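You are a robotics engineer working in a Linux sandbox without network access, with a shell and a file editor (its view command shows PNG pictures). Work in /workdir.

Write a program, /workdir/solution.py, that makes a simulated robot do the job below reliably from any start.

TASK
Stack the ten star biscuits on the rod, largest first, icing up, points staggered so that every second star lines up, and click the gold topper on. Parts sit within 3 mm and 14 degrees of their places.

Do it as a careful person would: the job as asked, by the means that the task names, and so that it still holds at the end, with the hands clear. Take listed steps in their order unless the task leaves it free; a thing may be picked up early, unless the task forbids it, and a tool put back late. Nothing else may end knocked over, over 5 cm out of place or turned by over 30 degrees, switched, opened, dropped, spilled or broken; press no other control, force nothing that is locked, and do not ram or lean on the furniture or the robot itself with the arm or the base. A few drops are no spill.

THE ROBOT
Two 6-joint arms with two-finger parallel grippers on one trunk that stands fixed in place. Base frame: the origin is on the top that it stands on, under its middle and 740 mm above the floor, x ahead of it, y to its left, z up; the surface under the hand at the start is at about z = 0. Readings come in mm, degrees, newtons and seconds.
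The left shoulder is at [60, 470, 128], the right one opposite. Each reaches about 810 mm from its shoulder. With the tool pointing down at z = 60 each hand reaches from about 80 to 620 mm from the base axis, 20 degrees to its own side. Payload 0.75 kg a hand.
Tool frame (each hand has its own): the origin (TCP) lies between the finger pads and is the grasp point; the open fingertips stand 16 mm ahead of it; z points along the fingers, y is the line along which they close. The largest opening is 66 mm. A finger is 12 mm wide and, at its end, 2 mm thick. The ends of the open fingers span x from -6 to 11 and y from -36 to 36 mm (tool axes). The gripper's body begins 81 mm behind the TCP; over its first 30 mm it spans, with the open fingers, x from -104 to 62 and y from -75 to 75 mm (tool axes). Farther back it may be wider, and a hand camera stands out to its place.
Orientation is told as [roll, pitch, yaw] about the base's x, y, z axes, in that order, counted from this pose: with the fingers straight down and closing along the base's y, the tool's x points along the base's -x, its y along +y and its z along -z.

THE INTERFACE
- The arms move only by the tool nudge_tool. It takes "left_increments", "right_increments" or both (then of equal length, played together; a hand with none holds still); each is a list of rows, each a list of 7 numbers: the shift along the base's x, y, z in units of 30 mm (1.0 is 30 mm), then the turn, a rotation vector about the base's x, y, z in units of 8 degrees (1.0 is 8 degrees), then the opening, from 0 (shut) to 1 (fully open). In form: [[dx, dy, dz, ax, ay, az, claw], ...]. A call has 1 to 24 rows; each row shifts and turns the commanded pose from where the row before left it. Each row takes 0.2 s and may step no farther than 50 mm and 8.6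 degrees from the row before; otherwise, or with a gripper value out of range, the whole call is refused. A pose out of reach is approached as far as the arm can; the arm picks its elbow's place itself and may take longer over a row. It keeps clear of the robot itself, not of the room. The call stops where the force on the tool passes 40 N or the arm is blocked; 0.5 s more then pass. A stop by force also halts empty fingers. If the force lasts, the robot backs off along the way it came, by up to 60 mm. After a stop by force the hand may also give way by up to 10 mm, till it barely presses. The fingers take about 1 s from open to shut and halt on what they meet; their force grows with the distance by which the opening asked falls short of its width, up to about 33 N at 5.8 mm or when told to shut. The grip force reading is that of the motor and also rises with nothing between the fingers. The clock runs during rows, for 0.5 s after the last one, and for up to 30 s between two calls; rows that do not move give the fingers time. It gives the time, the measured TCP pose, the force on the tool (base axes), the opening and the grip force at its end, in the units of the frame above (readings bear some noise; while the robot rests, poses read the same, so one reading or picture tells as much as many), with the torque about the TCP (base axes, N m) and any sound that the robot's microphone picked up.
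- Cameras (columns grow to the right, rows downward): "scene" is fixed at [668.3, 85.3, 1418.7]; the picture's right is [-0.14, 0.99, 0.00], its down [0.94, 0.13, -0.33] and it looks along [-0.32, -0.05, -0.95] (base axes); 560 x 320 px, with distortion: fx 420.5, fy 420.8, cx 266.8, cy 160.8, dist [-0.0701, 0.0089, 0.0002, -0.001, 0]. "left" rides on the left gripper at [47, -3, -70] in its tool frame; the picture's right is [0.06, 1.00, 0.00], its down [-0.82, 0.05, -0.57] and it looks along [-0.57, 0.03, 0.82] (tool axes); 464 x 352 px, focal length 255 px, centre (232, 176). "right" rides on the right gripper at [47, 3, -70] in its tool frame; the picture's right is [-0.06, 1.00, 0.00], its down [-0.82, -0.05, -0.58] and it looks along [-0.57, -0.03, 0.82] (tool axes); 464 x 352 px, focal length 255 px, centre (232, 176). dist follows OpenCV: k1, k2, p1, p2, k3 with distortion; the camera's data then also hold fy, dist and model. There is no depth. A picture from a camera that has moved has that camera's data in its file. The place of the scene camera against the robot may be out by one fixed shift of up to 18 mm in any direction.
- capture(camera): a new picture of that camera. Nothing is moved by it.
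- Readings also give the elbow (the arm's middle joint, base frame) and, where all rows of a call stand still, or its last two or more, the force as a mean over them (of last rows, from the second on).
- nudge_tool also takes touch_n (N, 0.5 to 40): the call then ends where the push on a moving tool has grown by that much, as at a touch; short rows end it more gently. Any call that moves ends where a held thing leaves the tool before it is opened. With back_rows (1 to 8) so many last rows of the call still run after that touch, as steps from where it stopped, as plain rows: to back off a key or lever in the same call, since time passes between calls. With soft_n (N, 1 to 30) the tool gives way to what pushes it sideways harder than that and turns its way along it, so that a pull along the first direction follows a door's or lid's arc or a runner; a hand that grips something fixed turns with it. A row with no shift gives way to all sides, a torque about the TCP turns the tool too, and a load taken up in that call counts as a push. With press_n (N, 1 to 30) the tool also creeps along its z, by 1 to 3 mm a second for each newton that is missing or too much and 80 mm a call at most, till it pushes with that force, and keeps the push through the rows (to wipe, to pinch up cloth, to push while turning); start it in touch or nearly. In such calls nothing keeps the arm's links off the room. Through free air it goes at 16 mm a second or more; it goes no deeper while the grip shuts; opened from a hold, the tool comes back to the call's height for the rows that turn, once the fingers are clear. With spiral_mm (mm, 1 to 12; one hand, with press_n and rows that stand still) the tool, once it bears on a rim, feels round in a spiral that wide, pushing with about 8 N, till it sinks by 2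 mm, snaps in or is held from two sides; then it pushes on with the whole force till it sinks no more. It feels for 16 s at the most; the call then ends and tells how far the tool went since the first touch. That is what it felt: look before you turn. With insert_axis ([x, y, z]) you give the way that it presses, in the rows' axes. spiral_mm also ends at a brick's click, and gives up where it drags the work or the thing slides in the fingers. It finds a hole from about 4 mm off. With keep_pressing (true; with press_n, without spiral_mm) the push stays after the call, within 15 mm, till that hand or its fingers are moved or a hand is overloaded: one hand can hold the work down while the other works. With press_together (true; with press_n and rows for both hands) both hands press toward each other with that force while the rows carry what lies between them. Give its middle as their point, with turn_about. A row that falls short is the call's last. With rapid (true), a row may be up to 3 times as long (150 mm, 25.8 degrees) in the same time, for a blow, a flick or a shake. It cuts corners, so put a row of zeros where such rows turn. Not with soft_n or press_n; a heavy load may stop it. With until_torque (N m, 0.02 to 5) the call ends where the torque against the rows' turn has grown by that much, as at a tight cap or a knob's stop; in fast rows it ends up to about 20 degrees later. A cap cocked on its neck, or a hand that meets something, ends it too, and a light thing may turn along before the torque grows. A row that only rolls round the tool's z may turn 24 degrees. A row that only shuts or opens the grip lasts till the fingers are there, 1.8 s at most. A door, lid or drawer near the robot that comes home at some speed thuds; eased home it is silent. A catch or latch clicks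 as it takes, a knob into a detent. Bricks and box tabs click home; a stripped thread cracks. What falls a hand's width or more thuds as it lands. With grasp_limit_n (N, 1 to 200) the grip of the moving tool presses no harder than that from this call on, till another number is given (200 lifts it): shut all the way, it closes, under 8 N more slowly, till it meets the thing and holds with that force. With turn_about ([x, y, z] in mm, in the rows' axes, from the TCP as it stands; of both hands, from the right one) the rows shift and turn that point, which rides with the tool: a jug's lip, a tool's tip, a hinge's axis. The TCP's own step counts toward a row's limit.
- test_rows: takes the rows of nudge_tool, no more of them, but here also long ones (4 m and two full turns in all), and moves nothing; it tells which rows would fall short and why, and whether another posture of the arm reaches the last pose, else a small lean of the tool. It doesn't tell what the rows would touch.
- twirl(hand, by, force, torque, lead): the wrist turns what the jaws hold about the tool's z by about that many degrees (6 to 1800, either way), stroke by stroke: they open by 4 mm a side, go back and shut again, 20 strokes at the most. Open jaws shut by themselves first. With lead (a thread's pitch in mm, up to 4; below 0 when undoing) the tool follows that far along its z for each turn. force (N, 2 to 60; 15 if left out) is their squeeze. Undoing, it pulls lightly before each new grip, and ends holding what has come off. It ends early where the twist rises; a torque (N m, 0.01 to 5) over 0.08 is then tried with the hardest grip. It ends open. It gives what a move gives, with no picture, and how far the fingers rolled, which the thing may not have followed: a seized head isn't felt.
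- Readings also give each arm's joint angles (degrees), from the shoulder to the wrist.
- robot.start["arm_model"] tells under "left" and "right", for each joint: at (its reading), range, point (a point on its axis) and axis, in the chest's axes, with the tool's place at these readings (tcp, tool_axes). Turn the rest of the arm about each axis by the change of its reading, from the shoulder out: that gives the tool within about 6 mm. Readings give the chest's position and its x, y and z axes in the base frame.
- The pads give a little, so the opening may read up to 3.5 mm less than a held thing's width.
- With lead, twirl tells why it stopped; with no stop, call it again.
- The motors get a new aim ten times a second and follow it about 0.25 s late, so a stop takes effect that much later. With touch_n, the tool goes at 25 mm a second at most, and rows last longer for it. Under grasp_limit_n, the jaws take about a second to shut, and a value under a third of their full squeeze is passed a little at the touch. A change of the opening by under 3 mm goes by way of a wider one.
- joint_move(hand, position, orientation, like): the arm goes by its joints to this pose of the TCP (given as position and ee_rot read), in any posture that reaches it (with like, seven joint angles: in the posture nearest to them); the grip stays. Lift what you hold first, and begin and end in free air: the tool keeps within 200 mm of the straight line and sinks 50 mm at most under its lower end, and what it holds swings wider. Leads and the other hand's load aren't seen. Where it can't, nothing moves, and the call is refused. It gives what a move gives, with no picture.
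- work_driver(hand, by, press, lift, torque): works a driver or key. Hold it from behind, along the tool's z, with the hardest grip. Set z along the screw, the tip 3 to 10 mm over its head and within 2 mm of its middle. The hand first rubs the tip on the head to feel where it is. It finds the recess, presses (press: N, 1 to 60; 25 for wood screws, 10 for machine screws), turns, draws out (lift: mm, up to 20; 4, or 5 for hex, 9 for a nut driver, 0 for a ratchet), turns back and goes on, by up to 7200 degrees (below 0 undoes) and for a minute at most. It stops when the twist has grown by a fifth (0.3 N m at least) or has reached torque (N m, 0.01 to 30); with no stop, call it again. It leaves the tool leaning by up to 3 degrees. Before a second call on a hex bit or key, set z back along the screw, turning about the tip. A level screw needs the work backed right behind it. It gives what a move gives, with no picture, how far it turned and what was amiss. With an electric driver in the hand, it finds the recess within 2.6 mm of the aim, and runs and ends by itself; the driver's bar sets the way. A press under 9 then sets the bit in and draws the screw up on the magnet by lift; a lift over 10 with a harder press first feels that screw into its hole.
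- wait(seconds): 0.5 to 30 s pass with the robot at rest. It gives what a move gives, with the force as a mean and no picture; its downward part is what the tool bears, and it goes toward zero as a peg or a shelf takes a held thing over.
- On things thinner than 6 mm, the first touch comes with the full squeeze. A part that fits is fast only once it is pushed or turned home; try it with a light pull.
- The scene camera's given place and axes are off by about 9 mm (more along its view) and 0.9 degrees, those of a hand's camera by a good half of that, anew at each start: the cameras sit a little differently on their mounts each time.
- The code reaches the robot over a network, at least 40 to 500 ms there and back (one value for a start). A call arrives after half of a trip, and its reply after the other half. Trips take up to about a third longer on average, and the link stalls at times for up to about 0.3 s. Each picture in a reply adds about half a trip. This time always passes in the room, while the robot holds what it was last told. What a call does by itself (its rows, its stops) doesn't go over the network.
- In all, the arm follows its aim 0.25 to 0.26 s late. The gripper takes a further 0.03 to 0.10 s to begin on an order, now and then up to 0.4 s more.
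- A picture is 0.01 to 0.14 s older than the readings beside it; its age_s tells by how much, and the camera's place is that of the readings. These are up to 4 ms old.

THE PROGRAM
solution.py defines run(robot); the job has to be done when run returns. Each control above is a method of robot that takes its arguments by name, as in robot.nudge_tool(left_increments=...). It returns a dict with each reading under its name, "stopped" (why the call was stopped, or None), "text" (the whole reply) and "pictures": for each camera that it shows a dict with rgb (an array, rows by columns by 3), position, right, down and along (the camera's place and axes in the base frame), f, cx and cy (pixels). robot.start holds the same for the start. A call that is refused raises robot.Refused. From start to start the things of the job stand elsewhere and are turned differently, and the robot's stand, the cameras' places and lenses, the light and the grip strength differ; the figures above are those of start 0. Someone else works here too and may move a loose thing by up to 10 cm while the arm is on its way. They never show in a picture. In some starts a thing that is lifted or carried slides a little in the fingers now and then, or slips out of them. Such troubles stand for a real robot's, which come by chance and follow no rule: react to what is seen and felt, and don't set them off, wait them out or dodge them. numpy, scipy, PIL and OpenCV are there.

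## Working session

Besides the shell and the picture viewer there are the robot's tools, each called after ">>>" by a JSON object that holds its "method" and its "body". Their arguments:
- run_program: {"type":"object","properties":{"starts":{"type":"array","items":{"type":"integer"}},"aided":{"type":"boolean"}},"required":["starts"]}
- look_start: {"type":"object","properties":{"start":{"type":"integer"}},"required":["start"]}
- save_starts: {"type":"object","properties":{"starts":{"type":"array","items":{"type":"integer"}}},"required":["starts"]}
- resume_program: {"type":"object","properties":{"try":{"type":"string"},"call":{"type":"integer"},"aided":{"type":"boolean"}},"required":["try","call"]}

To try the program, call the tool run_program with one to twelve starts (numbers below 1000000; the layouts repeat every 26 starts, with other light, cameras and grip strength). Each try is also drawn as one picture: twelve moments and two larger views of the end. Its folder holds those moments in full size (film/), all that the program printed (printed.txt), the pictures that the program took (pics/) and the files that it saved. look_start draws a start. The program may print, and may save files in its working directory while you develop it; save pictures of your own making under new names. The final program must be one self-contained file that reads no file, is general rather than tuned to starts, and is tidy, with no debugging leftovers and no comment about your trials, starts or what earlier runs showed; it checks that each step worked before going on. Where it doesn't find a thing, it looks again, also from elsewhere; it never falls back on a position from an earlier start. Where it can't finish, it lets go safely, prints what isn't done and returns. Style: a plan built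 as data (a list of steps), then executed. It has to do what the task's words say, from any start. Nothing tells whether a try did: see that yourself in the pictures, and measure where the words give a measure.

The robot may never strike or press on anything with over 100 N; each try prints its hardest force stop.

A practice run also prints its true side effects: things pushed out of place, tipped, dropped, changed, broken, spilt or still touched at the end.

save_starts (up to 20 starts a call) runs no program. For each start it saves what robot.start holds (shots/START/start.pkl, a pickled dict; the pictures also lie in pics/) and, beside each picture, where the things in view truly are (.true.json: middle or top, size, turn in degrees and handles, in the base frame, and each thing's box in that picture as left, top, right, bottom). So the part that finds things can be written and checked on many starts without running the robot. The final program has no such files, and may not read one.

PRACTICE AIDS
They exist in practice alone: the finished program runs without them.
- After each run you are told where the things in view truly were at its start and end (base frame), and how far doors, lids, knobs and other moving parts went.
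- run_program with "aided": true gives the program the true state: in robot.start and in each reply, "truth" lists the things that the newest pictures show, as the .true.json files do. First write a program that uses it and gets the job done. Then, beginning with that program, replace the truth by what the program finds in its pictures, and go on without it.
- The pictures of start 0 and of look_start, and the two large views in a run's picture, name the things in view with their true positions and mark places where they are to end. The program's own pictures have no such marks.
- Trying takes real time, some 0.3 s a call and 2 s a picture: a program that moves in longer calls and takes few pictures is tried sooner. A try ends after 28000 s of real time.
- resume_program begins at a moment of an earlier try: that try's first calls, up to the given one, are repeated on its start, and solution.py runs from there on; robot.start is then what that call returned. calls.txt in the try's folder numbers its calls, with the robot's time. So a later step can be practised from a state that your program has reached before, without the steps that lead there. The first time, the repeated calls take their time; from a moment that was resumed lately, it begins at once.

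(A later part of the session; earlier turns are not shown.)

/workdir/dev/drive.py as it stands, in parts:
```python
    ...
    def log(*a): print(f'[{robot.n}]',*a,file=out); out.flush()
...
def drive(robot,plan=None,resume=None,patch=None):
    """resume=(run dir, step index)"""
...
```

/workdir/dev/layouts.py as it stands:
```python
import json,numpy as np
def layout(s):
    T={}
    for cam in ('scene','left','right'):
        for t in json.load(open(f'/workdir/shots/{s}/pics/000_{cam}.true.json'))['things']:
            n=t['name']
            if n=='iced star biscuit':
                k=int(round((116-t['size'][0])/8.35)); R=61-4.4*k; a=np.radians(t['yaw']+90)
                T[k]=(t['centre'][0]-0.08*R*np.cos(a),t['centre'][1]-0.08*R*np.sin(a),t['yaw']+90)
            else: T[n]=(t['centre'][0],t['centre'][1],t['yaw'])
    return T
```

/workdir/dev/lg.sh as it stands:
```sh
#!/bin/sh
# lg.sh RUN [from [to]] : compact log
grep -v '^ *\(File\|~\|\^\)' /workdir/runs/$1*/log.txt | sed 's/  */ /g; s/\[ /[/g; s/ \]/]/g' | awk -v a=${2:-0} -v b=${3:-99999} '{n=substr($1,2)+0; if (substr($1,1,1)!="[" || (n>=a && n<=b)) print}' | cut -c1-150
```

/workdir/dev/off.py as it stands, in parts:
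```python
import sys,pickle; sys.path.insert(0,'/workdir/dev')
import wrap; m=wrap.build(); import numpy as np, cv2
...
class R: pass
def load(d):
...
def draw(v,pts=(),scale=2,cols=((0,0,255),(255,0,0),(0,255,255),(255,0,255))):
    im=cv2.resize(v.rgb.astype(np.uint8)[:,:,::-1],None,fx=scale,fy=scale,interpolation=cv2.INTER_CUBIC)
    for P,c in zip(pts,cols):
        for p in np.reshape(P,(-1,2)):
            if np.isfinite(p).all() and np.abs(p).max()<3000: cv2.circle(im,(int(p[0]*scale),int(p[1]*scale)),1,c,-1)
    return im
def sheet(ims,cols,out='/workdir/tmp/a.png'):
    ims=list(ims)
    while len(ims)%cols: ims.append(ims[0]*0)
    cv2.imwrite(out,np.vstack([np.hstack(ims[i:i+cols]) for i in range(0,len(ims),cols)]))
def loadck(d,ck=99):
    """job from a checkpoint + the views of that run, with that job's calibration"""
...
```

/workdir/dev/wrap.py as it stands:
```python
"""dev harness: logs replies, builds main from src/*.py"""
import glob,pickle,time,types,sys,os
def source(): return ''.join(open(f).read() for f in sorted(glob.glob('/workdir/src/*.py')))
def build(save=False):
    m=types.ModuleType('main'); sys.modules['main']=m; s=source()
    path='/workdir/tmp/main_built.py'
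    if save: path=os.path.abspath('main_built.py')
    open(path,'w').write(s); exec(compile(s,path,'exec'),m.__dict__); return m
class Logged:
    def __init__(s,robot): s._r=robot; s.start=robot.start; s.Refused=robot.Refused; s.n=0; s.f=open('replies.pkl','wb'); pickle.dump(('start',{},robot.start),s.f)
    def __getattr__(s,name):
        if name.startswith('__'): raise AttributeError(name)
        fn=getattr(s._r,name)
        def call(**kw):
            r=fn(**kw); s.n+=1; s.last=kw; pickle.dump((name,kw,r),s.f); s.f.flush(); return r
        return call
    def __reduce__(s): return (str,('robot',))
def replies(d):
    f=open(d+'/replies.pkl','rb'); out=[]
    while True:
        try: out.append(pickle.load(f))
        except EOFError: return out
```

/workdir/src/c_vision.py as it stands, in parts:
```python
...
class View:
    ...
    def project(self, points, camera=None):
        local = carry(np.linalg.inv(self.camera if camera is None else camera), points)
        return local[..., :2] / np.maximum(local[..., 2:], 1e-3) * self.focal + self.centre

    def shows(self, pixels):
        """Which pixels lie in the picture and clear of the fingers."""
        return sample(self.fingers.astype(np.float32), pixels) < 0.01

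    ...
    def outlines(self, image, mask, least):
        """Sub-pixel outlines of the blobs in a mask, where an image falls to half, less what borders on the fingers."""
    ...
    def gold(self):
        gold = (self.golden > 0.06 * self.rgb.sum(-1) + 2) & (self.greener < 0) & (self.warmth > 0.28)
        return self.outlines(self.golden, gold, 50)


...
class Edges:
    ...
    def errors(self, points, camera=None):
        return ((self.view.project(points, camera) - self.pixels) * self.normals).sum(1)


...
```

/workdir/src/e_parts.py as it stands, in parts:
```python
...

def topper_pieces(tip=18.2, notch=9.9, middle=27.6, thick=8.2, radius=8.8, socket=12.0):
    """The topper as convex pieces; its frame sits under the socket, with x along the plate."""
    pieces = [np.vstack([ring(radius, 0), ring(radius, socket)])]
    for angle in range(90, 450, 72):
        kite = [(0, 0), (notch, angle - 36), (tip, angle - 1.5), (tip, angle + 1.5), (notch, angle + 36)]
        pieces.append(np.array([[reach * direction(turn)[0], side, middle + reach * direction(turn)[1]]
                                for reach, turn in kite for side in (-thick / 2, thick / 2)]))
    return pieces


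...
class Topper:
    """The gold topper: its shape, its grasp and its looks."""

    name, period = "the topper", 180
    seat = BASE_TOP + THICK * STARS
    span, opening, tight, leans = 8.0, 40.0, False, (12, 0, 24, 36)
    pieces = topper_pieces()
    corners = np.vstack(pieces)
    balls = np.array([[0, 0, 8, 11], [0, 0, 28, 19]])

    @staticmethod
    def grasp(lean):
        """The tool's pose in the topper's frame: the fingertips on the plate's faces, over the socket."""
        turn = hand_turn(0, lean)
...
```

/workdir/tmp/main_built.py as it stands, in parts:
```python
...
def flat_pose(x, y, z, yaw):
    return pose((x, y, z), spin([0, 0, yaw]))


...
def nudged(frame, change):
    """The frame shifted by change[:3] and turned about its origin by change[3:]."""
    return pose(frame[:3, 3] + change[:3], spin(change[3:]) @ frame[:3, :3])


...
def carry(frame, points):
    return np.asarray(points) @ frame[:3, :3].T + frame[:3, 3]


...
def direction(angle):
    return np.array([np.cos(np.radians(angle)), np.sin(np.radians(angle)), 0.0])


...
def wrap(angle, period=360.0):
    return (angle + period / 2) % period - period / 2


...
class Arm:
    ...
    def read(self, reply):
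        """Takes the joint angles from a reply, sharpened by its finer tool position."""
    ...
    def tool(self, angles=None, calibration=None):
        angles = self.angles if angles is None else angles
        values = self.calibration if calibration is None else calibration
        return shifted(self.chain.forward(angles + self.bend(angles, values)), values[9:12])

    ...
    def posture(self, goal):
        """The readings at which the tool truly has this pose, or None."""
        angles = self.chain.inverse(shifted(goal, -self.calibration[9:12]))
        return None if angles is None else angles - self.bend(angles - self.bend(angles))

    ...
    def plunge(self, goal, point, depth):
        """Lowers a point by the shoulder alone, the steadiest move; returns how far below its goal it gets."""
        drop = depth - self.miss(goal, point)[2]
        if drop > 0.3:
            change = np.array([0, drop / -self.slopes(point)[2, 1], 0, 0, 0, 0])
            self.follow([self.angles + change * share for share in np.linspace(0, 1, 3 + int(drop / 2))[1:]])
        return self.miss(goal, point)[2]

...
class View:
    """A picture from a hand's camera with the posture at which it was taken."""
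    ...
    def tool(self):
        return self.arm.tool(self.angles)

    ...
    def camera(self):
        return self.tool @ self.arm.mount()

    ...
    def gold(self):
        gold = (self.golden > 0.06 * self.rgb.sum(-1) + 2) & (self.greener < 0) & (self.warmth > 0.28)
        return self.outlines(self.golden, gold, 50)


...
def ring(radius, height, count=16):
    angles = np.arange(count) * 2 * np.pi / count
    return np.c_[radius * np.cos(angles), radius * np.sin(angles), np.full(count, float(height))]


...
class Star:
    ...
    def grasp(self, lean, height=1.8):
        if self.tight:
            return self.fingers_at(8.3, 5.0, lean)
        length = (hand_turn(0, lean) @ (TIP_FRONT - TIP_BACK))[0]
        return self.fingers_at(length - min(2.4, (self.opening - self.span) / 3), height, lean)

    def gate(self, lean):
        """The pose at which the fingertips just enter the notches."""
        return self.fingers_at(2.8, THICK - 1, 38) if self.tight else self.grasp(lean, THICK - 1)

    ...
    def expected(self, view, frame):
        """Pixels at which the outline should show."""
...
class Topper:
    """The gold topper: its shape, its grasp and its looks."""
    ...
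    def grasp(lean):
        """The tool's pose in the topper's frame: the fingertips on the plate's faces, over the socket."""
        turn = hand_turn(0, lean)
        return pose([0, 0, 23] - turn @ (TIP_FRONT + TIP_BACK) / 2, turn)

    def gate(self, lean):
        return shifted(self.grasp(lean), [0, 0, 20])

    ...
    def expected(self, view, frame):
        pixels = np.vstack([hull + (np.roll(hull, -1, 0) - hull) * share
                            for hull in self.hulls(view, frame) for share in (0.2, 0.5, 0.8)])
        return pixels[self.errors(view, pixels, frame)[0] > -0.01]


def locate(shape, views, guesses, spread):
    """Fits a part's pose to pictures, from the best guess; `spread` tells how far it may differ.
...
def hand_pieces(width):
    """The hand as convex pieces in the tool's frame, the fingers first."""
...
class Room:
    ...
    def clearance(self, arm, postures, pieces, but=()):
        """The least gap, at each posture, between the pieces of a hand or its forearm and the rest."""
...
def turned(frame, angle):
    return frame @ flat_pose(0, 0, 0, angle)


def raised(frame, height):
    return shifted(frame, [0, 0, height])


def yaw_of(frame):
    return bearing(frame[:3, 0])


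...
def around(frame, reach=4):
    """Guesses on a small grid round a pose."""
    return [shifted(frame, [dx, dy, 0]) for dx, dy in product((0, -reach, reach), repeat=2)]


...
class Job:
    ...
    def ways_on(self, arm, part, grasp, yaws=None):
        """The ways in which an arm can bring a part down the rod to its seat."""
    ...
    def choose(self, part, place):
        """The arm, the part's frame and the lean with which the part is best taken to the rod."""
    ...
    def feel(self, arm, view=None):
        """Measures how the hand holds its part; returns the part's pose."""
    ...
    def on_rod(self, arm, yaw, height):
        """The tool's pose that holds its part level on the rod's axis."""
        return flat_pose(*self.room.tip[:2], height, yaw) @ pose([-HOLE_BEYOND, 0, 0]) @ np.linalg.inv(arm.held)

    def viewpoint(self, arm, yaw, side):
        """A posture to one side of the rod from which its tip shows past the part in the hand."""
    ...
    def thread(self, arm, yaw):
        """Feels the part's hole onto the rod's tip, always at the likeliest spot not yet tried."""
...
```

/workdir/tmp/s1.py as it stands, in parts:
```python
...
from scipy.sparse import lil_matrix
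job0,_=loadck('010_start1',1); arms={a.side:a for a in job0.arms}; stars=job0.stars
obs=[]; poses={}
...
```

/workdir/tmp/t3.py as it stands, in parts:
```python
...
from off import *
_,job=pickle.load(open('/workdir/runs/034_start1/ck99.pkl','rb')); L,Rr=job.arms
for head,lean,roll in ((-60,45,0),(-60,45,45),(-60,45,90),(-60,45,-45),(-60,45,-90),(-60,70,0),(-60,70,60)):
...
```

```bash
cd /workdir && dev/lg.sh 036 | grep -v VIEW; cat > tmp/t2.py <<'E'
import sys; sys.path.insert(0,'/workdir/dev')
from off import *
job,views=loadck('036_start1'); ims=[]; T=job.topper
for l in open('runs/036_start1/log.txt'):
    if 'VIEW' in l:
        n=int(l[1:l.index(']')]); v=views[n]; F=v.camera@np.array(eval(l.split('VIEW')[1]))
        F,sh=m.locate(T,[v],m.around(F,6),[5,5,5,5,5,5]); e=T.expected(v,np.linalg.inv(v.camera)@F); c=e.mean(0).astype(int)
        im=draw(v,[e],4); x0=int(np.clip(c[0]-50,0,464-100)); y0=int(np.clip(c[1]-50,0,352-100)); ims.append(im[y0*4:y0*4+400,x0*4:x0*4+400]); print(n,sh)
sheet(ims,4)
E
python tmp/t2.py
```

```text
[496] === step 99 []
[497] glide z=301.0 err [2.1 1.6 -1.5 0.2 0.3 0.2] F [-8.4 15.8 -11.]
[497] === step 100 []
[499] locate the topper [359.5 -20.2 299.5 -15. -9.6 -58.1] 0.72 in hand [9.3 -0.3 -40.7 0.4 3.2 1.8] w 9.0
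[499] locate the topper [359.5 -20.2 299.5 -15.1 -9.6 -58.1] 0.72 in hand [9.3 -0.3 -40.6 0.4 3.1 1.9] w 9.0
[500] grip 66.0 -> 66.1 0.1
[505] locate the topper [364.5 -16.8 299.4 -15. -26.3 -101.6] 0.50 in hand [8.4 -0.2 -39.2 -0.9 0.6 -0.6] w 9.0
[505] locate the topper [364.4 -17.7 299.3 -20.3 -24.6 -99.7] 0.56 in hand [9.2 -0.4 -39.5 -1.3 -4.3 4.2] w 9.0
[509] locate the topper [368.1 -22.8 299.5 -21.6 -41.9 -130.4] 0.35 in hand [8.4 -0.2 -39. -0.3 -0.6 5.2] w 9.0
[509] locate the topper [368.2 -23.1 299.2 -21. -42.5 -130.3] 0.35 in hand [8.6 -0.2 -39.3 -0.2 -0. 4.6] w 9.0
[509] TROUBLE the topper is not in the hand as it was
Traceback (most recent call last):
main.Trouble: the topper is not in the hand as it was
503 0.40963855421686746
507 0.43548387096774194
```

View /workdir/tmp/a.png

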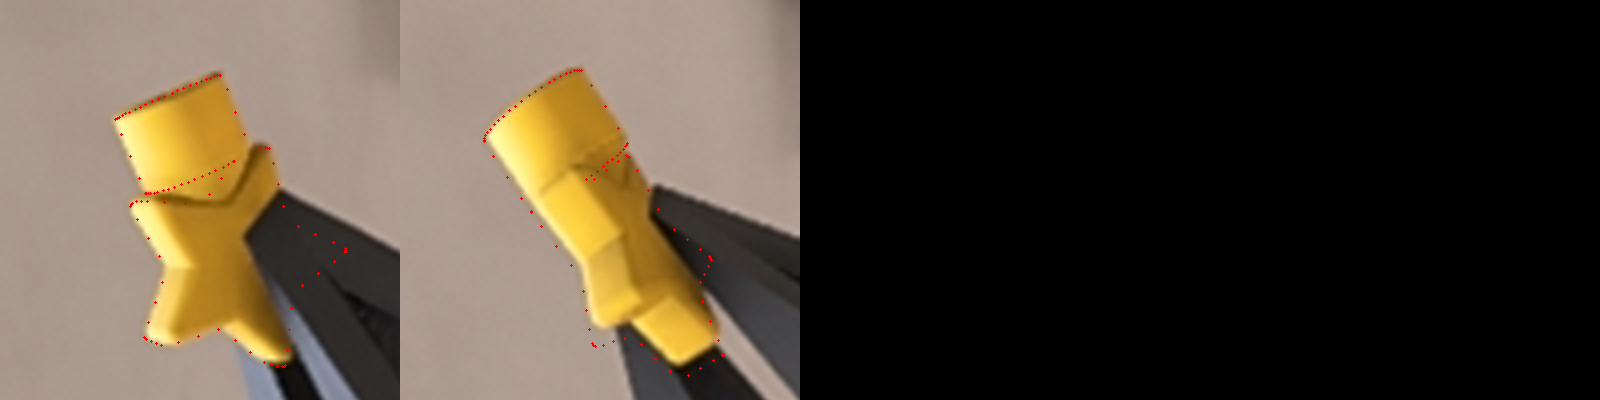

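```bash
cd /workdir && cat > tmp/t2.py <<'E'
import sys; sys.path.insert(0,'/workdir/dev')
from off import *
job,views=loadck('036_start1'); ims=[]; T=job.topper; arm=job.arms[0]
for n in (499,505,509):
    v=views[n]; e=T.expected(v,np.linalg.inv(v.camera)@v.tool@arm.held); o=np.vstack([o for o,_ in v.gold()])
    ims.append(draw(v,[e,o],4)[70*4:220*4,175*4:295*4])
sheet(ims,3)
E
python tmp/t2.py
```

```text
(no output)
```

View /workdir/tmp/a.png

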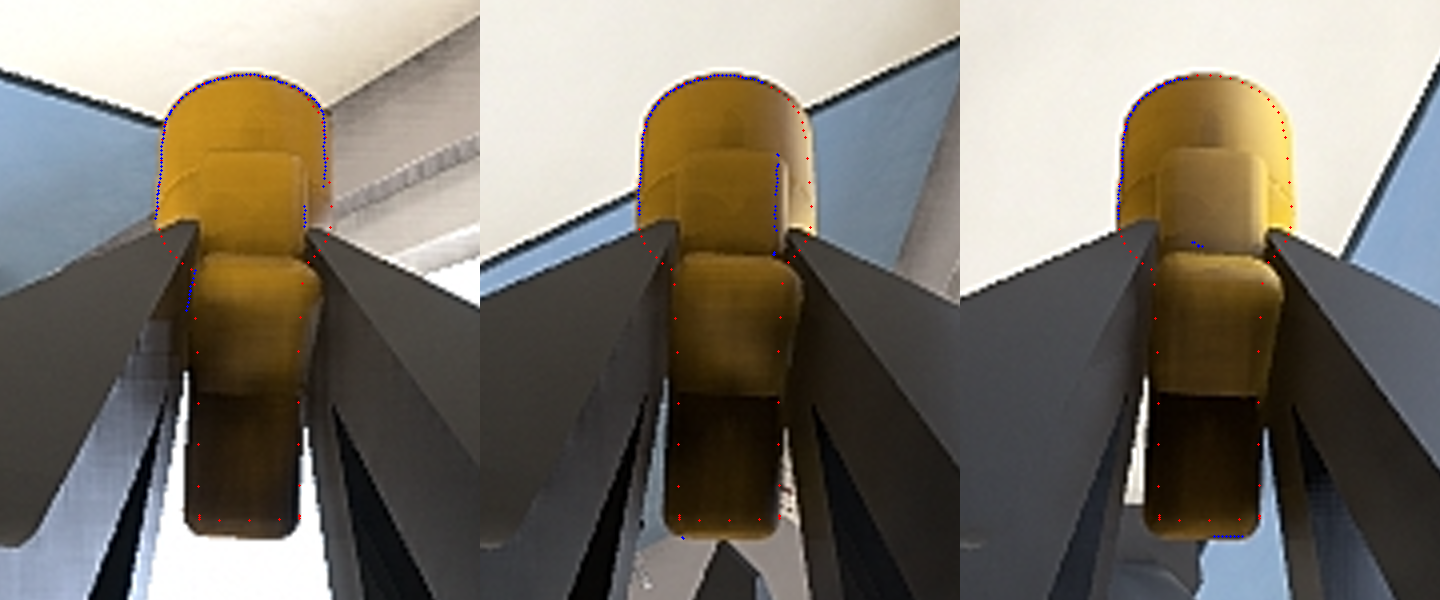

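```bash
cd /workdir && cat > tmp/t4.py <<'E'
import sys; sys.path.insert(0,'/workdir/dev')
from off import *
import glob,os
for s in sorted(map(int,os.listdir('shots'))):
    r=R(); r.start=pickle.load(open(f'shots/{s}/start.pkl','rb')); out=[]
    for side in ('left','right'):
        a=m.Arm(r,side); v=m.View(a,r.start['pictures'][side],a.angles); g=cv2.GaussianBlur(v.golden,(0,0),1)
        out+= [np.percentile(g,(50,90,98)).round(0), np.median(v.rgb[:150].reshape(-1,3),0)]
    print(s,*out)
E
python tmp/t4.py
```

```text
0 [2. 4. 5.] [189. 167. 149.] [2. 4. 7.] [208. 185. 165.]
1 [ 4.  9. 10.] [218. 203. 180.] [1. 3. 4.] [221. 212. 202.]
2 [5. 8. 9.] [161. 151. 132.] [6. 8. 9.] [228. 221. 207.]
3 [4. 7. 8.] [177. 165. 148.] [-0.  3.  5.] [243. 234. 225.]
4 [3. 5. 6.] [163. 156. 145.] [2. 4. 5.] [216. 211. 204.]
5 [3. 8. 9.] [179. 164. 142.] [2. 5. 6.] [203. 185. 166.]
6 [2. 5. 6.] [190. 164. 141.] [1. 5. 6.] [207. 199. 190.]
7 [1. 7. 8.] [166. 158. 142.] [-2.  2.  3.] [223. 215. 211.]
8 [3. 7. 8.] [140. 136. 122.] [2. 5. 6.] [213. 209. 201.]
9 [2. 6. 6.] [144. 140. 128.] [-0.  2.  4.] [203. 182. 169.]
10 [7. 8. 9.] [136. 124. 104.] [6. 8. 9.] [191. 179. 161.]
11 [ 5.  9. 10.] [225. 206. 180.] [5. 8. 9.] [235. 228. 212.]
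12 [ 6.  9. 10.] [164. 154. 133.] [5. 7. 8.] [161. 145. 125.]
13 [5. 7. 8.] [168. 154. 135.] [4. 5. 6.] [180. 172. 160.]
14 [ 8. 10. 11.] [177. 161. 135.] [ 7.  9. 11.] [200. 188. 167.]
15 [2. 5. 6.] [184. 171. 156.] [1. 3. 5.] [205. 193. 181.]
16 [4. 7. 8.] [203. 183. 160.] [1. 8. 9.] [254. 244. 229.]
17 [2. 4. 5.] [188. 174. 161.] [1. 3. 3.] [197. 183. 171.]
18 [4. 6. 7.] [162. 156. 141.] [-1.  3.  5.] [217. 222. 219.]
19 [ 3. 10. 11.] [185. 166. 137.] [4. 7. 8.] [180. 164. 148.]
20 [3. 5. 6.] [173. 155. 137.] [1. 3. 4.] [204. 194. 185.]
21 [3. 5. 6.] [174. 160. 143.] [3. 5. 6.] [210. 205. 195.]
22 [1. 5. 6.] [159. 141. 123.] [3. 6. 8.] [234. 224. 208.]
23 [4. 8. 9.] [166. 151. 130.] [3. 5. 6.] [212. 196. 177.]
24 [5. 8. 9.] [160. 147. 126.] [2. 5. 6.] [186. 182. 176.]
25 [ 6. 10. 11.] [179. 171. 151.] [3. 6. 7.] [204. 197. 184.]
```

```bash
cd /workdir && python - <<'E'
s=open('src/c_vision.py').read()
s=s.replace("gold = (self.golden > 0.06 * self.rgb.sum(-1) + 2) & (self.greener < 0) & (self.warmth > 0.28)\n        return self.outlines(self.golden, gold, 50)",
"return self.outlines(self.golden, ndimage.binary_opening((self.golden > 19) & (self.greener < 0)), 50)")
open('src/c_vision.py','w').write(s)
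E
cat > tmp/t5.py <<'E'
import sys; sys.path.insert(0,'/workdir/dev')
from off import *
from scipy.optimize import least_squares
def pieces(tip,blunt,notch,middle,thick,radius,socket,cone):
    P=[np.vstack([m.ring(radius,0,20),m.ring(radius,socket,20),m.ring(thick/2,cone,20)])]
    for angle in range(90,450,72):
        kite=[(0,0),(notch,angle-36),(tip,angle-blunt),(tip,angle+blunt),(notch,angle+36)]
        P.append(np.array([[r*m.direction(t)[0],s,middle+r*m.direction(t)[1]] for r,t in kite for s in (-thick/2,thick/2)]))
    return P
T=m.Topper(); data=[]
job,views=loadck('034_start1'); arm=job.arms[0]
data.append(([views[486],views[488]],m.flat_pose(-31.8,93,3,-90),[9,9,9,.3,.3,20]))
for n in (492,494,496): data.append(([views[n]],views[n].tool@arm.held,[5,.7,5,1,1,1]))
job,views=loadck('035_start1'); data.append(([views[503]],views[503].tool@job.arms[0].held,[5,.7,5,1,1,1]))
job,views=loadck('036_start1')
for l in open('runs/036_start1/log.txt'):
    if 'VIEW' in l:
        n=int(l[1:l.index(']')]); v=views[n]; F=v.camera@np.array(eval(l.split('VIEW')[1])); F,_=m.locate(T,[v],m.around(F,6),[5,5,5,3,3,3]); data.append(([v],F,[5,5,5,4,4,4]))
for n in (499,505,509): data.append(([views[n]],views[n].tool@arm.held,[5,.7,5,2,2,2]))
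for d in ('010_start1','010_start0'):
    job,views=loadck(d,1 if d=='010_start1' else 99); F=job.room.loose.get(job.topper)
    if F is None: continue
    for v in views.values():
        if v.shows(v.project(m.carry(F,[[0,0,0],[0,0,46]]))).all() and np.linalg.norm(v.camera[:3,3]-F[:3,3])<330: data.append(([v],F,[5,5,2,.3,.3,3]))
print(len(data))
outs=[[np.vstack([np.zeros((0,2))]+[o for o,_ in v.gold()]) for v in vs] for vs,_,_ in data]
p0=np.array([18.2,4,9.9,27.6,9.5,8.8,12,16.]); x=np.r_[p0,np.zeros(6*len(data))]
def errs(x,sel):
    T.pieces=pieces(*x[:8]); return [[T.errors(v,o,np.linalg.inv(v.camera)@m.nudged(F,x[8+6*i:14+6*i]))[0] for v,o in zip(vs,sel[i])] for i,(vs,F,_) in enumerate(data)]
sp=np.concatenate([d[2] for d in data])
from scipy.sparse import lil_matrix
for reach in (5,2.5,1.5,1.2):
    sel=[[o[np.abs(e)<reach][::2] for o,e in zip(os_,es)] for os_,es in zip(outs,errs(x,outs))]
    def res(x):
        e=np.concatenate([np.concatenate(es) for es in errs(x,sel)])/.5
        return np.r_[np.arcsinh(e),x[8:]/sp,(x[:8]-p0)/3,(x[3]+x[0]*np.cos(np.radians(x[1]))-45.9)/.1]
    S=lil_matrix((len(res(x)),len(x))); S[:,:8]=1; r=0
    for i,s in enumerate(sel): n=sum(map(len,s)); S[r:r+n,8+6*i:14+6*i]=1; r+=n
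    for j in range(len(sp)): S[r+j,8+j]=1
    x=least_squares(res,x,jac_sparsity=S,diff_step=None,max_nfev=25).x; print(reach,x[:8])
ims=[]; T.pieces=pieces(*x[:8])
for i,(vs,F,_) in enumerate(data):
    F=m.nudged(F,x[8+6*i:14+6*i]); print(i,x[8+6*i:14+6*i],F[2,3].round(1))
    for v,o in zip(vs,outs[i]):
        e=T.expected(v,np.linalg.inv(v.camera)@F); c=e.mean(0).astype(int); im=draw(v,[e,o],2); x0=int(np.clip(c[0]-60,0,464-120)); y0=int(np.clip(c[1]-70,0,352-150)); ims.append(im[y0*2:y0*2+300,x0*2:x0*2+240])
sheet(ims[:18],6)
E
python tmp/t5.py
```

```text
10
5 [18.38  0.54  9.74 27.51  9.78  8.97 11.81 15.47]
2.5 [18.37  0.67  9.71 27.51  9.79  8.97 11.86 15.53]
1.5 [18.33  0.79  9.67 27.57  9.81  8.96 11.93 15.62]
1.2 [18.41  0.29  9.61 27.5   9.81  8.95 11.98 15.66]
0 [ 0.23 -0.42  1.05 -0.19  0.57  0.01] 4.0
1 [-0.08 -0.25  0.05 -0.52  0.91  0.19] 48.6
2 [ 0.35 -0.7  -0.56 -0.32  0.33 -0.08] 182.0
3 [ 0.22 -0.52 -0.4  -0.13  0.59  0.09] 192.3
4 [ 0.21 -0.41 -0.88  0.33  1.09 -0.94] 152.7
5 [ 0.61  1.13  0.11 -0.21 -0.26 -3.59] 300.7
6 [ 0.66  1.18 -0.27  1.95 -0.49 -5.01] 297.3
7 [ 0.29 -0.41 -0.12  0.07  1.23  0.6 ] 301.2
8 [ 0.08 -0.12  0.15  0.93  0.8   0.18] 300.5
9 [ 0.15 -0.77 -0.41 -0.16  0.29  1.1 ] 300.0
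```

View /workdir/tmp/a.png

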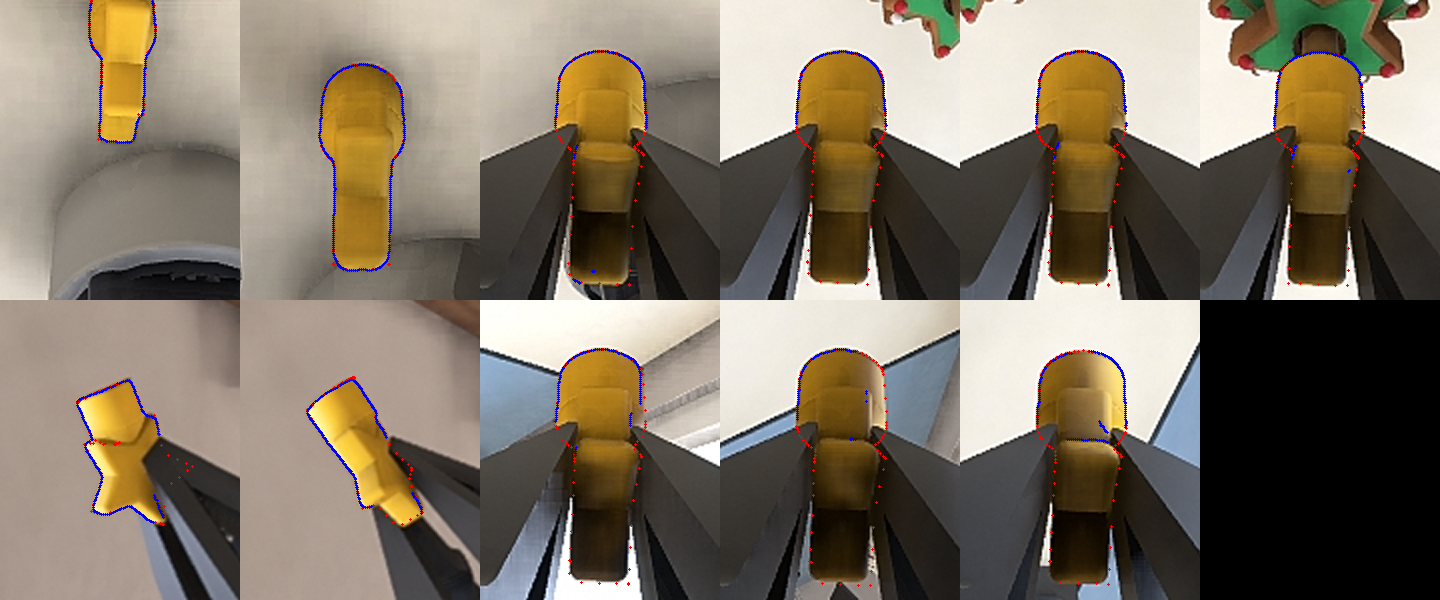

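```bash
cd /workdir && python - <<'E'
s=open('src/e_parts.py').read()
s=s.replace("def topper_pieces(tip=18.2, notch=9.9, middle=27.6, thick=8.2, radius=8.8, socket=12.0):","def topper_pieces(tip=18.3, notch=9.6, middle=27.5, thick=9.8, radius=8.95):")
s=s.replace("pieces = [np.vstack([ring(radius, 0), ring(radius, socket)])]","pieces = [np.vstack([ring(radius, 0), ring(radius, 12), ring(thick / 2, 16)])]")
s=s.replace("kite = [(0, 0), (notch, angle - 36), (tip, angle - 1.5), (tip, angle + 1.5), (notch, angle + 36)]","kite = [(0, 0), (notch, angle - 36), (tip, angle), (notch, angle + 36)]")
s=s.replace("span, opening, tight, leans = 8.0, 40.0,","span, opening, tight, leans = 9.8, 40.0,")
open('src/e_parts.py','w').write(s)
E
cat > solution.py <<'E'
import sys; sys.path.insert(0,'/workdir/dev')
import drive
def plan(m):
    def s1(job):
        arm=next(a for a in job.arms if a.part); job.thread(arm,job.yaw)
    def s2(job):
        arm=next(a for a in job.arms if a.part); hole=arm.held[:3,3]
        for d in (11,13,15,17,19,21):
            goal=job.on_rod(arm,job.yaw,job.room.tip[2])
            arm.plunge(goal,hole,d); m.log([l for l in arm.reply['text'].split('\n') if not l.startswith(('left','right','chest','clock'))]); 
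            job.feel(arm)
    return [(None,)]*99+[(s1,),(s2,)]
def run(robot): drive.drive(robot,plan,('034_start1',99))
E
```

```text
(no output)
```

>>> {"method": "resume_program", "body": {"try": "034_start1", "call": 496}}

```text
start 1: the program ran to its end; ended at 913 s after 35 calls; force stops 0; side effects: st top is still touched; picture: runs/037_start1/film.png
truly, at the start (base frame, mm): biscuit tree stand middle [263.0, 5.0, 77.0], turned 15.0 degrees; iced star biscuit middle [304.0, -345.0, 6.0], turned 157.0 degrees; iced star biscuit middle [212.0, 190.0, 6.0], turned -32.0 degrees; iced star biscuit middle [488.0, 380.0, 6.0], turned 16.0 degrees; iced star biscuit middle [490.0, -117.0, 6.0], turned 128.0 degrees; iced star biscuit middle [289.0, 383.0, 6.0], turned -109.0 degrees; iced star biscuit middle [101.0, -31.0, 6.0], turned 10.0 degrees; iced star biscuit middle [447.0, 87.0, 6.0], turned 127.0 degrees; iced star biscuit middle [170.0, -178.0, 6.0], turned 68.0 degrees; iced star biscuit middle [430.0, 272.0, 6.0], turned -100.0 degrees; iced star biscuit middle [344.0, 244.0, 6.0], turned 4.0 degrees; star topper middle [-30.0, 93.0, 23.0], turned -89.0 degrees
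truly, at the end (base frame, mm): biscuit tree stand middle [263.0, 2.0, 78.0], turned 15.0 degrees; iced star biscuit middle [267.0, -1.0, 29.0], turned -128.0 degrees; iced star biscuit middle [264.0, 7.0, 41.0], turned -20.0 degrees; iced star biscuit middle [261.0, 8.0, 53.0], turned 17.0 degrees; iced star biscuit middle [259.0, 0.0, 65.0], turned 125.0 degrees; iced star biscuit middle [265.0, 0.0, 77.0], turned -127.0 degrees; iced star biscuit middle [263.0, 6.0, 89.0], turned -16.0 degrees; iced star biscuit middle [261.0, -1.0, 101.0], turned 164.0 degrees; iced star biscuit middle [260.0, 4.0, 113.0], turned 56.0 degrees; iced star biscuit middle [264.0, 0.0, 125.0], turned -130.0 degrees; iced star biscuit middle [263.0, 3.0, 137.0], turned -20.0 degrees; star topper middle [263.0, 1.0, 167.0], turned -75.0 degrees
```

```bash
cd /workdir; dev/lg.sh 037
```

```text
[496] === step 99 []
[497] glide z=207.0 err [-1.9 -0.2 3.1 0.2 0.3 0.1] F [6.9 -14.6 4.4]
[498] locate the topper [258.1 0.9 172.8 -4.8 -0.2 -74.3] 0.80 in hand [8.2 -0.2 -38.1 -1.1 -6. -0.6] w 9.0
[499] plunge -5.5 err [-2.5 -1. 2.5 -1.2 -3.1 0.7] F [-3.6 9.6 -2.]
[500] centre err [-0.6 0.4 3.1 -0.8 -3.5 0.4] q [66. 15. 79. 0. 67. -11.]
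[501] plunge 2.5 err [0.3 0.9 -2.4 -0.7 -3.1 0.4] F [-4.4 10.5 -1.2]
[502] locate the topper [260.4 -0.5 152.2 4.5 2.3 -76.2] 0.81 in hand [7. -0.2 -38. -1.4 2. -2.2] w 9.0
[502] PROBE the topper left False
[503] glide z=200.6 err [0.4 1.9 2.1 0.1 -0.2 -0.1] F [0.4 -0.2 -6.8]
[504] glide z=206.6 err [0.5 0.3 1.4 -0.2 -0.1 0.2] F [7.6 -14.2 4.]
[505] locate the topper [259.8 -1.4 170.8 -1.9 -1.3 -74.7] 0.81 in hand [8.1 -0.1 -38.6 -0.8 0.2 -2.1] w 9.0
[506] plunge -5.5 err [2. 0.1 2.8 0.6 -0.8 0.3] F [-0.2 1.4 3.1]
[509] centre err [0.1 0.4 -0.7 0.5 -0.4 0.3] q [66. 12. 84. -1. 61. -9.]
[510] plunge 2.5 err [0.2 0.8 -2.9 0.6 -0.4 0.3] F [2.1 -2.7 6.1]
[511] locate the topper [260.3 0. 151.3 4. 0.5 -72.2] 0.81 in hand [7.3 -0.1 -38.8 -0.6 4.6 0.3] w 9.0
[511] PROBE the topper left False
[512] glide z=200.0 err [-0.7 1.9 0.3 0.2 -0.1 0.4] F [1.4 -1. -7.]
[513] glide z=206.9 err [-0.9 0.2 2.4 -0.2 -0.1 0.1] F [6.5 -14.7 2.8]
[514] locate the topper [259.7 0.8 171.8 -2. -0.4 -74.7] 0.85 in hand [8.3 -0.1 -39.2 -0.5 2.7 0.5] w 9.0
[515] plunge -5.5 err [0.5 0.2 1.4 -0.4 -0.3 0.3] F [-1.8 4.9 0.4]
[515] centre err [0.5 0.2 1.4 -0.4 -0.3 0.3] q [65. 11. 87. 3. 58. -14.]
[516] plunge 2.5 err [0.5 0.1 -2.9 -0.4 0.2 0.2] F [-1.5 2. 3.8]
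[517] locate the topper [259.5 0.9 152.3 1.5 1.4 -73.9] 0.82 in hand [7.3 -0.2 -38.8 -1.1 4.4 1.3] w 9.0
[518] plunge 4.5 err [1.3 0.9 -4.1 -0.4 0.2 0.3] F [-3.5 6.6 3.8]
[519] locate the topper [260.6 0.4 147.3 3.8 2.1 -73.8] 0.83 in hand [6.9 -0.2 -38.5 -1.1 6.3 1.4] w 9.0
[519] PROBE the topper left True
[519] === step 100 []
[520] plunge 11.0 err [-1.7 1.2 -10.4 -1.2 4.5 1.2] F [-3.8 10.2 8.]
[520] ['heard: snap']
[521] locate the topper [260. 0.8 145.6 -0.8 1.8 -72.4] 0.81 in hand [6.2 -0.3 -37.1 -1.9 1.4 2.8] w 9.0
[522] plunge 13.0 err [-2.2 1. -9. -1.9 -0.2 2.5] F [-3.8 9.1 12.9]
[522] []
[523] locate the topper [260. 0.3 145.5 1.3 2. -72.8] 0.83 in hand [6.3 -0.3 -37.6 -1.6 3.4 2.5] w 9.0
[524] plunge 15.0 err [-1.1 0.8 -9.1 -1.7 1.8 2.3] F [-7. 18.4 9.6]
[524] []
[525] locate the topper [260.3 0. 145.8 1.5 2. -74.5] 0.81 in hand [5.7 -0.3 -37.4 -1.5 3.4 0.7] w 9.0
[526] plunge 17.0 err [-0.7 1. -9. -1.5 2. 0.7] F [-3.3 13.1 15.9]
[526] []
[527] locate the topper [260.5 -0.3 146.1 1.6 2.2 -72.6] 0.83 in hand [5.3 -0.4 -37.3 -1.8 3.5 2.5] w 9.0
[528] plunge 19.0 err [-0.4 0.9 -8.7 -1.8 2.1 2.4] F [-6.8 18.3 14.1]
[528] []
[529] locate the topper [260.5 -0.8 146.1 2.7 2.1 -73.] 0.81 in hand [5.1 -0.3 -37.3 -1.4 4.6 2.1] w 9.0
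[530] plunge 21.0 err [0.9 1.1 -8.3 -1.4 3.1 2.2] F [-5.8 16.3 17.7]
[530] []
[531] locate the topper [260.8 -2.4 146.2 2.4 1.4 -70.3] 0.77 in hand [5.1 -0.3 -37.3 -0.8 4. 4.6] w 9.0
```

```bash
cd /workdir
cat > tmp/t6.py <<'E'
import sys; sys.path.insert(0,'/workdir/dev')
from off import *
from itertools import product
def setup(s):
    r=R(); r.start=pickle.load(open(f'/workdir/shots/{s}/start.pkl','rb')); job=m.Job(r); L=layout(s); room=job.room
    for k in range(10):
        if k in L: room.loose[job.stars[k]]=m.flat_pose(L[k][0],L[k][1],0,L[k][2])
    t=L['star topper']; room.loose[job.topper]=m.flat_pose(t[0],t[1],0,t[2]); room.tip=np.r_[L['biscuit tree stand'][:2],153.]
    return job,L
if __name__=='__main__':
  for s in range(26):
    L=layout(s); print(s,'stand',np.round(L['biscuit tree stand'][:2]),'top',np.round(L['star topper']),'near base',[(k,np.round(v[:2]).tolist(),round(np.hypot(v[0]-60,abs(v[1])-470))) for k,v in L.items() if isinstance(k,int) and np.hypot(v[0]-60,abs(v[1])-470)<200])
  job,L=setup(25); part=job.stars[4]; place=job.room.loose[part]
  for arm in job.arms:
    for lean in (-12,0,12,24,36):
        for a in range(0,360,72):
            f=m.turned(place,a); tools=[m.raised(t,h) for t in (part.grasp(lean),part.gate(lean)) for h in (0,45)]
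            ps=[arm.posture(f@t) for t in tools]
            if all(p is not None for p in ps): print(arm.side,lean,round(m.yaw_of(f)),job.room.clearance(arm,ps,m.hand_pieces(part.opening),[part]).round(1),ps[0].round(0))
  print(job.arms[0].chain.limits)
E
python tmp/t6.py
```

```text
0 stand [200. -87.] top [305. -42.  88.] near base []
1 stand [263.   5.] top [-30.  93. -89.] near base []
2 stand [211. -15.] top [200. 108.  23.] near base [(4, [215.0, 384.0], 177)]
3 stand [185.  23.] top [ 256. -207.  -47.] near base []
4 stand [210. -28.] top [ 187. -176.  154.] near base [(4, [134.0, 343.0], 147)]
5 stand [198. -62.] top [ 194. -271.   97.] near base [(0, [235.0, -456.0], 175)]
6 stand [251.  28.] top [ 86. 180. 160.] near base [(0, [44.0, -305.0], 166), (4, [174.0, 345.0], 169), (7, [219.0, -473.0], 159)]
7 stand [293. 105.] top [216. 417. 121.] near base []
8 stand [ 328. -113.] top [190.  93. -56.] near base [(5, [181.0, -343.0], 176)]
9 stand [243.  57.] top [ 86. 151.  80.] near base [(0, [146.0, -319.0], 174)]
10 stand [264. -29.] top [ 248. -230.  115.] near base [(0, [57.0, -276.0], 194)]
11 stand [260.  40.] top [572. 205. -10.] near base []
12 stand [196. -40.] top [  85.  157. -125.] near base [(0, [106.0, -324.0], 154), (4, [189.0, 357.0], 171)]
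13 stand [238. -64.] top [380. 354. 101.] near base []
14 stand [268. -31.] top [108. 196. 109.] near base [(4, [141.0, 306.0], 182)]
15 stand [286.  33.] top [ 71. 188. -91.] near base [(0, [152.0, -305.0], 188), (4, [222.0, 491.0], 163)]
16 stand [290. -25.] top [303. 163.  82.] near base [(0, [259.0, -462.0], 199)]
17 stand [257. -20.] top [ 103.  -45. -117.] near base []
18 stand [261.  -4.] top [110. -54. 179.] near base [(0, [57.0, -290.0], 180), (4, [152.0, 342.0], 158)]
19 stand [269.  73.] top [429. 306.  81.] near base [(7, [133.0, -351.0], 139)]
20 stand [276. -72.] top [163.  63. -84.] near base [(0, [233.0, -422.0], 179)]
21 stand [302. -60.] top [  95.   10. -134.] near base [(4, [122.0, 340.0], 144)]
22 stand [174.  16.] top [ 297.   99. -174.] near base [(0, [95.0, -308.0], 166), (4, [155.0, 322.0], 176)]
23 stand [ 254. -110.] top [390. 250. -39.] near base []
24 stand [247. -31.] top [-20. 107. -28.] near base [(4, [138.0, 294.0], 192)]
25 stand [165.  78.] top [ 298.  160. -141.] near base [(0, [39.0, -298.0], 173), (4, [203.0, 507.0], 148)]
left -12 -70 [-7.2 15.5  0.9 19.2] [ -0. -21. 157. -15.  49. -60.]
left -12 2 [19.9 22.2 21.8 22.3] [-12. -14. 152.  -3.  54.  -8.]
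left -12 74 [-15.7   2.6 -11.9   6.3] [-26. -17. 155.  11.  52.  40.]
left -12 146 [-30.3   2.4 -25.9   7.2] [-28. -29. 162.  16.  42. 106.]
left -12 -142 [-37.6  -9.3 -31.8  -3.5] [  -7.  -32.  164.  -10.   38. -141.]
left 0 -70 [-7.  15.9  1.1 19.8] [-17. -24. 158.  -0.  46. -87.]
left 0 2 [-0.8 28.6  2.2 30.6] [-15. -26. 159.  -0.  47. -13.]
left 0 74 [-20.9  -2.3 -17.1   1.6] [-13. -25. 158.   0.  47.  61.]
left 0 146 [-13.    3.8  -8.1   6.9] [-13. -23. 157.   0.  46. 133.]
left 0 -142 [-20.7  12.  -16.5  20.4] [ -16.  -23.  157.   -0.   46. -158.]
left 12 -70 [-6.9 15.6  1.1 19.3] [ -34.  -23.  158.   15.   49. -115.]
left 12 2 [-8.1 10.  -1.2 19. ] [-21. -38. 166.   6.  41. -23.]
left 12 74 [-26.2  -7.9 -22.5  -4.2] [  5. -28. 161. -16.  46.  90.]
left 12 146 [-6.3 -0.4 -5.1  0.8] [ -3. -15. 152.  -9.  54. 149.]
left 12 -142 [ 1.  37.3 10.  38.5] [ -21.  -13.  150.    4.   55. -166.]
left 24 -70 [-7.2 14.3  0.7 17.7] [ -49.  -16.  156.   26.   55. -136.]
left 24 74 [-32.2 -14.3 -27.9 -10.8] [ 24. -25. 163. -31.  51. 120.]
left 24 146 [-6.7  0.1 -7.4  3.6] [  4.  -6. 146. -13.  62. 158.]
left 36 -70 [-8.  12.  -0.5 15.1] [ -59.   -7.  153.   31.   62. -151.]
left 36 74 [-44.1 -21.2 -36.7 -18.1] [ 40. -16. 163. -39.  57. 143.]
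left 36 146 [-8.9  6.2 -5.8  9.3] [  8.   3. 140. -16.  70. 164.]
[[-175.  175.]
 [-104.   70.]
 [   2.  178.]
 [-175.  175.]
 [-105.  126.]
 [-175.  175.]]
```

```bash
cd /workdir && cat > tmp/t7.py <<'E'
import sys; sys.path.insert(0,'/workdir/tmp')
from t6 import *
for s in (6,12,22,8,7,23):
    job,L=setup(s); part=job.stars[0]; room=job.room
    arm,frame,lean=job.choose(part,room.loose[part])
    P=m.hand_pieces(66); q=arm.posture(m.raised(frame@part.gate(lean),45))
    print(s,arm.side,m.yaw_of(frame),q,'gap at approach',room.clearance(arm,[q],P),room.clearance(arm,[q],P,[part]))
    arm.part,arm.held=part,np.linalg.inv(part.grasp(lean)); del room.loose[part]; P=P+[m.carry(arm.held,part.corners)]
    print('  lifted',[room.clearance(arm,[arm.posture(m.raised(frame@part.grasp(lean),h))],P[-1:]) for h in (0,45)])
    for a in job.arms:
        ways=job.ways_on(a,part,part.grasp(lean)); print('  ways',a.side,[(round(c,1),round(m.yaw_of(f))) for c,f in ways[:6]])
    yaw=m.yaw_of(job.ways_on(arm,part,part.grasp(lean))[0][1])
    for side in (-1,1):
        try: q=job.viewpoint(arm,yaw,side); print('  vp',m.carry(arm.tool(q)@arm.held,[0,0,0])-room.tip,q,room.clearance(arm,[q],P))
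        except m.Trouble as e: print('  ',e)
E
python tmp/t7.py
```

```text
6 right -164.00000000000003 [  59.99   -8.83  140.98   25.85   78.4  -148.34] gap at approach [33.93] [38.48]
  lifted [array([-4.28]), array([-4.28])]
  ways left [(np.float64(11.3), -30), (np.float64(11.3), -105), (np.float64(11.3), -15), (np.float64(11.3), -120), (np.float64(11.5), 0), (np.float64(11.5), -135)]
  ways right [(np.float64(10.7), 105), (np.float64(10.7), 30), (np.float64(10.8), 120), (np.float64(10.9), 15), (np.float64(11.0), 135), (np.float64(11.0), 0)]
  vp [28.58 16.98 60.  ] [ 58.84  25.24  56.87  19.44  79.12 -46.72] [58.5]
  vp [-37.12  14.9   40.  ] [ 65.94  17.41  72.83  17.79  69.16 -42.45] [35.6]
12 right -73.00000000000001 [ 88.83  -1.21 132.22 -11.08  85.6  166.31] gap at approach [21.73] [21.73]
  lifted [array([-5.05]), array([-5.05])]
  ways left [(np.float64(10.8), -45), (np.float64(10.8), -30), (np.float64(10.8), -120), (np.float64(10.8), -105), (np.float64(11.0), -135), (np.float64(11.2), -150)]
  ways right [(np.float64(11.5), 30), (np.float64(11.6), 120), (np.float64(11.6), 105), (np.float64(11.6), 15), (np.float64(11.7), 135), (np.float64(11.8), 45)]
  vp [ 23.79 -23.21  60.  ] [ 79.45  -0.15  92.63 -21.42  70.55  53.57] [58.5]
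  vp [ 4.78 39.71 40.  ] [ 83.59  11.53  81.31 -22.59  71.77  57.77] [35.6]
22 right -23.99999999999999 [112.93  -8.4  140.49 -25.35  78.75 148.84] gap at approach [33.93] [38.47]
  lifted [array([-4.11]), array([-4.11])]
  ways left [(np.float64(11.4), -120), (np.float64(11.5), -45), (np.float64(11.5), -135), (np.float64(11.6), -105), (np.float64(11.7), -150), (np.float64(11.9), -165)]
  ways right [(np.float64(11.1), 120), (np.float64(11.2), 135), (np.float64(11.3), 105), (np.float64(11.4), 150), (np.float64(11.6), 165), (np.float64(13.1), 180)]
  vp [23.21 23.79 60.  ] [ 65.25  20.05  64.99  22.12  79.42 -55.9 ] [58.5]
  vp [-39.71   4.78  40.  ] [ 72.03  11.34  81.55  21.05  69.64 -52.35] [33.01]
8 left -126.00000000000003 [ 74.96  34.24  77.33  38.97  49.49 -72.04] gap at approach [33.93] [45.79]
  lifted [array([59.73]), array([59.73])]
  ways left [(np.float64(12.2), -45), (np.float64(12.6), -75), (np.float64(13.0), -60)]
  ways right [(np.float64(11.6), 15), (np.float64(11.6), 90), (np.float64(11.6), 105), (np.float64(11.6), 0), (np.float64(11.8), 120), (np.float64(11.8), -15)]
   the left camera gets no view of the rod
   the left camera gets no view of the rod
7 right 104.0 [  38.97  -17.01  148.8    53.35   44.03 -103.5 ] gap at approach [33.93] [52.87]
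  lifted [array([87.31]), array([87.31])]
  ways left [(np.float64(11.7), -15), (np.float64(11.7), -105), (np.float64(11.8), -90), (np.float64(11.8), 0), (np.float64(11.8), -120), (np.float64(11.9), 15)]
  ways right [(np.float64(10.1), 45), (np.float64(10.2), 90), (np.float64(11.6), 105), (np.float64(11.9), 30), (np.float64(12.5), 60), (np.float64(12.7), 75)]
  vp [ 18.38 -26.87  80.  ] [ 69.69  34.    38.15 -10.99  83.19  23.56] [78.5]
  vp [-29.31  -8.82  90.  ] [ 75.47  36.93  30.87 -13.29  88.58  27.97] [64.45]
23 right 103.0 [ -20.92   -4.68  136.34   31.98   74.46 -140.  ] gap at approach [33.93] [46.34]
  lifted [array([44.13]), array([44.13])]
  ways left [(np.float64(9.9), -45), (np.float64(10.1), -105), (np.float64(10.7), -90), (np.float64(11.3), -30), (np.float64(12.1), -60)]
  ways right [(np.float64(11.9), 15), (np.float64(11.9), 105), (np.float64(12.0), 120), (np.float64(12.0), 30), (np.float64(12.0), 0), (np.float64(12.1), 90)]
  vp [ 16.98 -28.58  60.  ] [ 70.71  -7.14 100.51 -23.18  72.09  60.04] [58.5]
  vp [14.9  37.12 40.  ] [ 74.25   4.81  90.26 -24.19  71.95  64.16] [35.6]
```

```bash
cd /workdir && python - <<'E'
import sys; sys.path.insert(0,'/workdir/dev')
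import wrap,glob
for d in sorted(glob.glob('runs/0[123]*')):
    try: rs=wrap.replies(d)
    except Exception as e: continue
    for i,(n,k,r) in enumerate(rs):
        if 'heard' in r or 'heard' in r.get('text','') : print(d,i,n,repr(r.get('heard')),r['stopped'])
E
```

```text
runs/037_start1 24 nudge_tool 'snap' None
```

```bash
cd /workdir && cat > dev/probes.py <<'E'
import sys,re,glob,numpy as np
for run in sys.argv[1:]:
  for d in sorted(glob.glob(f'/workdir/runs/{run}*')):
    seq=[]; print(d[14:])
    for l in open(d+'/log.txt'):
        nums=lambda s:np.array(list(map(float,re.findall(r'-?\d+\.?\d*',s))))
        if '  rod ' in l: tip=nums(l[l.index('rod ['):].split(']')[0]); seq=[]
        if ' centre ' in l: seq=[]
        if 'locate' in l:
            g=re.findall(r'\[([^\]]*)\]',l); f=nums(g[1]); h=nums(g[2]); seq.append((f,h))
        if 'PROBE' in l:
            o=[]
            for f,h in seq:
                c,s=np.cos(np.radians(f[5])),np.sin(np.radians(f[5])); e=f[:3]-tip
                o.append('(%.1f %.1f z%.1f p%.0f)'%(c*e[0]+s*e[1],-s*e[0]+c*e[1],e[2],h[4]))
            print(' ',l.split(']')[0][1:],l.split('PROBE')[1].strip(),*o)
E
python dev/probes.py 032
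```

```text
032_start1
  78 star 1 right True (-0.5 -0.7 z-3.8 p3)
  119 star 2 right True (-0.0 -0.3 z-2.2 p6) (-0.6 -0.3 z-7.0 p6)
  156 star 3 left False (-0.9 -2.1 z-0.7 p6) (-0.0 -0.8 z-1.7 p2)
  168 star 3 left True (-1.1 -0.3 z-4.6 p1)
  206 star 4 right False (-1.0 0.0 z-1.8 p6) (-0.0 -0.0 z-3.3 p1)
  215 star 4 right False (-2.2 -0.2 z-1.1 p-0) (-0.8 -0.2 z-2.4 p-2)
  225 star 4 right True (-1.3 -0.4 z-1.2 p-3) (-0.2 -0.3 z-7.2 p-3)
  259 star 5 left True (-0.9 -0.7 z-2.0 p-1) (-0.5 -0.5 z-7.7 p-1)
  293 star 6 right False (-0.2 -1.3 z-2.3 p-2) (0.4 -1.2 z-2.9 p-6)
  303 star 6 right True (-0.7 0.5 z-1.9 p-6) (0.8 0.4 z-6.8 p-6)
  336 star 7 left True (0.1 -0.7 z-2.8 p-1) (0.3 -0.4 z-7.3 p-1)
  369 star 8 left False (1.4 -1.5 z-2.4 p5) (1.7 -0.8 z-3.4 p1)
  384 star 8 left False (1.0 -2.5 z-1.5 p1) (2.6 -1.4 z-3.2 p0) (3.4 -0.6 z-2.8 p-6)
  393 star 8 left False (-0.4 -1.0 z-2.6 p-12)
  404 star 8 left True (-0.0 -1.0 z-2.6 p-12) (1.5 -0.3 z-9.0 p-12)
  433 star 9 left False (-0.6 -1.4 z-1.9 p-7) (-0.1 -0.8 z-3.0 p-10)
  444 star 9 left True (-1.0 -0.3 z-2.2 p-10) (-0.0 0.0 z-3.5 p-14)
  477 star 10 left True (-0.6 -1.4 z-1.9 p-7) (0.4 -1.2 z-2.5 p-8) (2.7 -0.2 z-8.6 p-14)
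```

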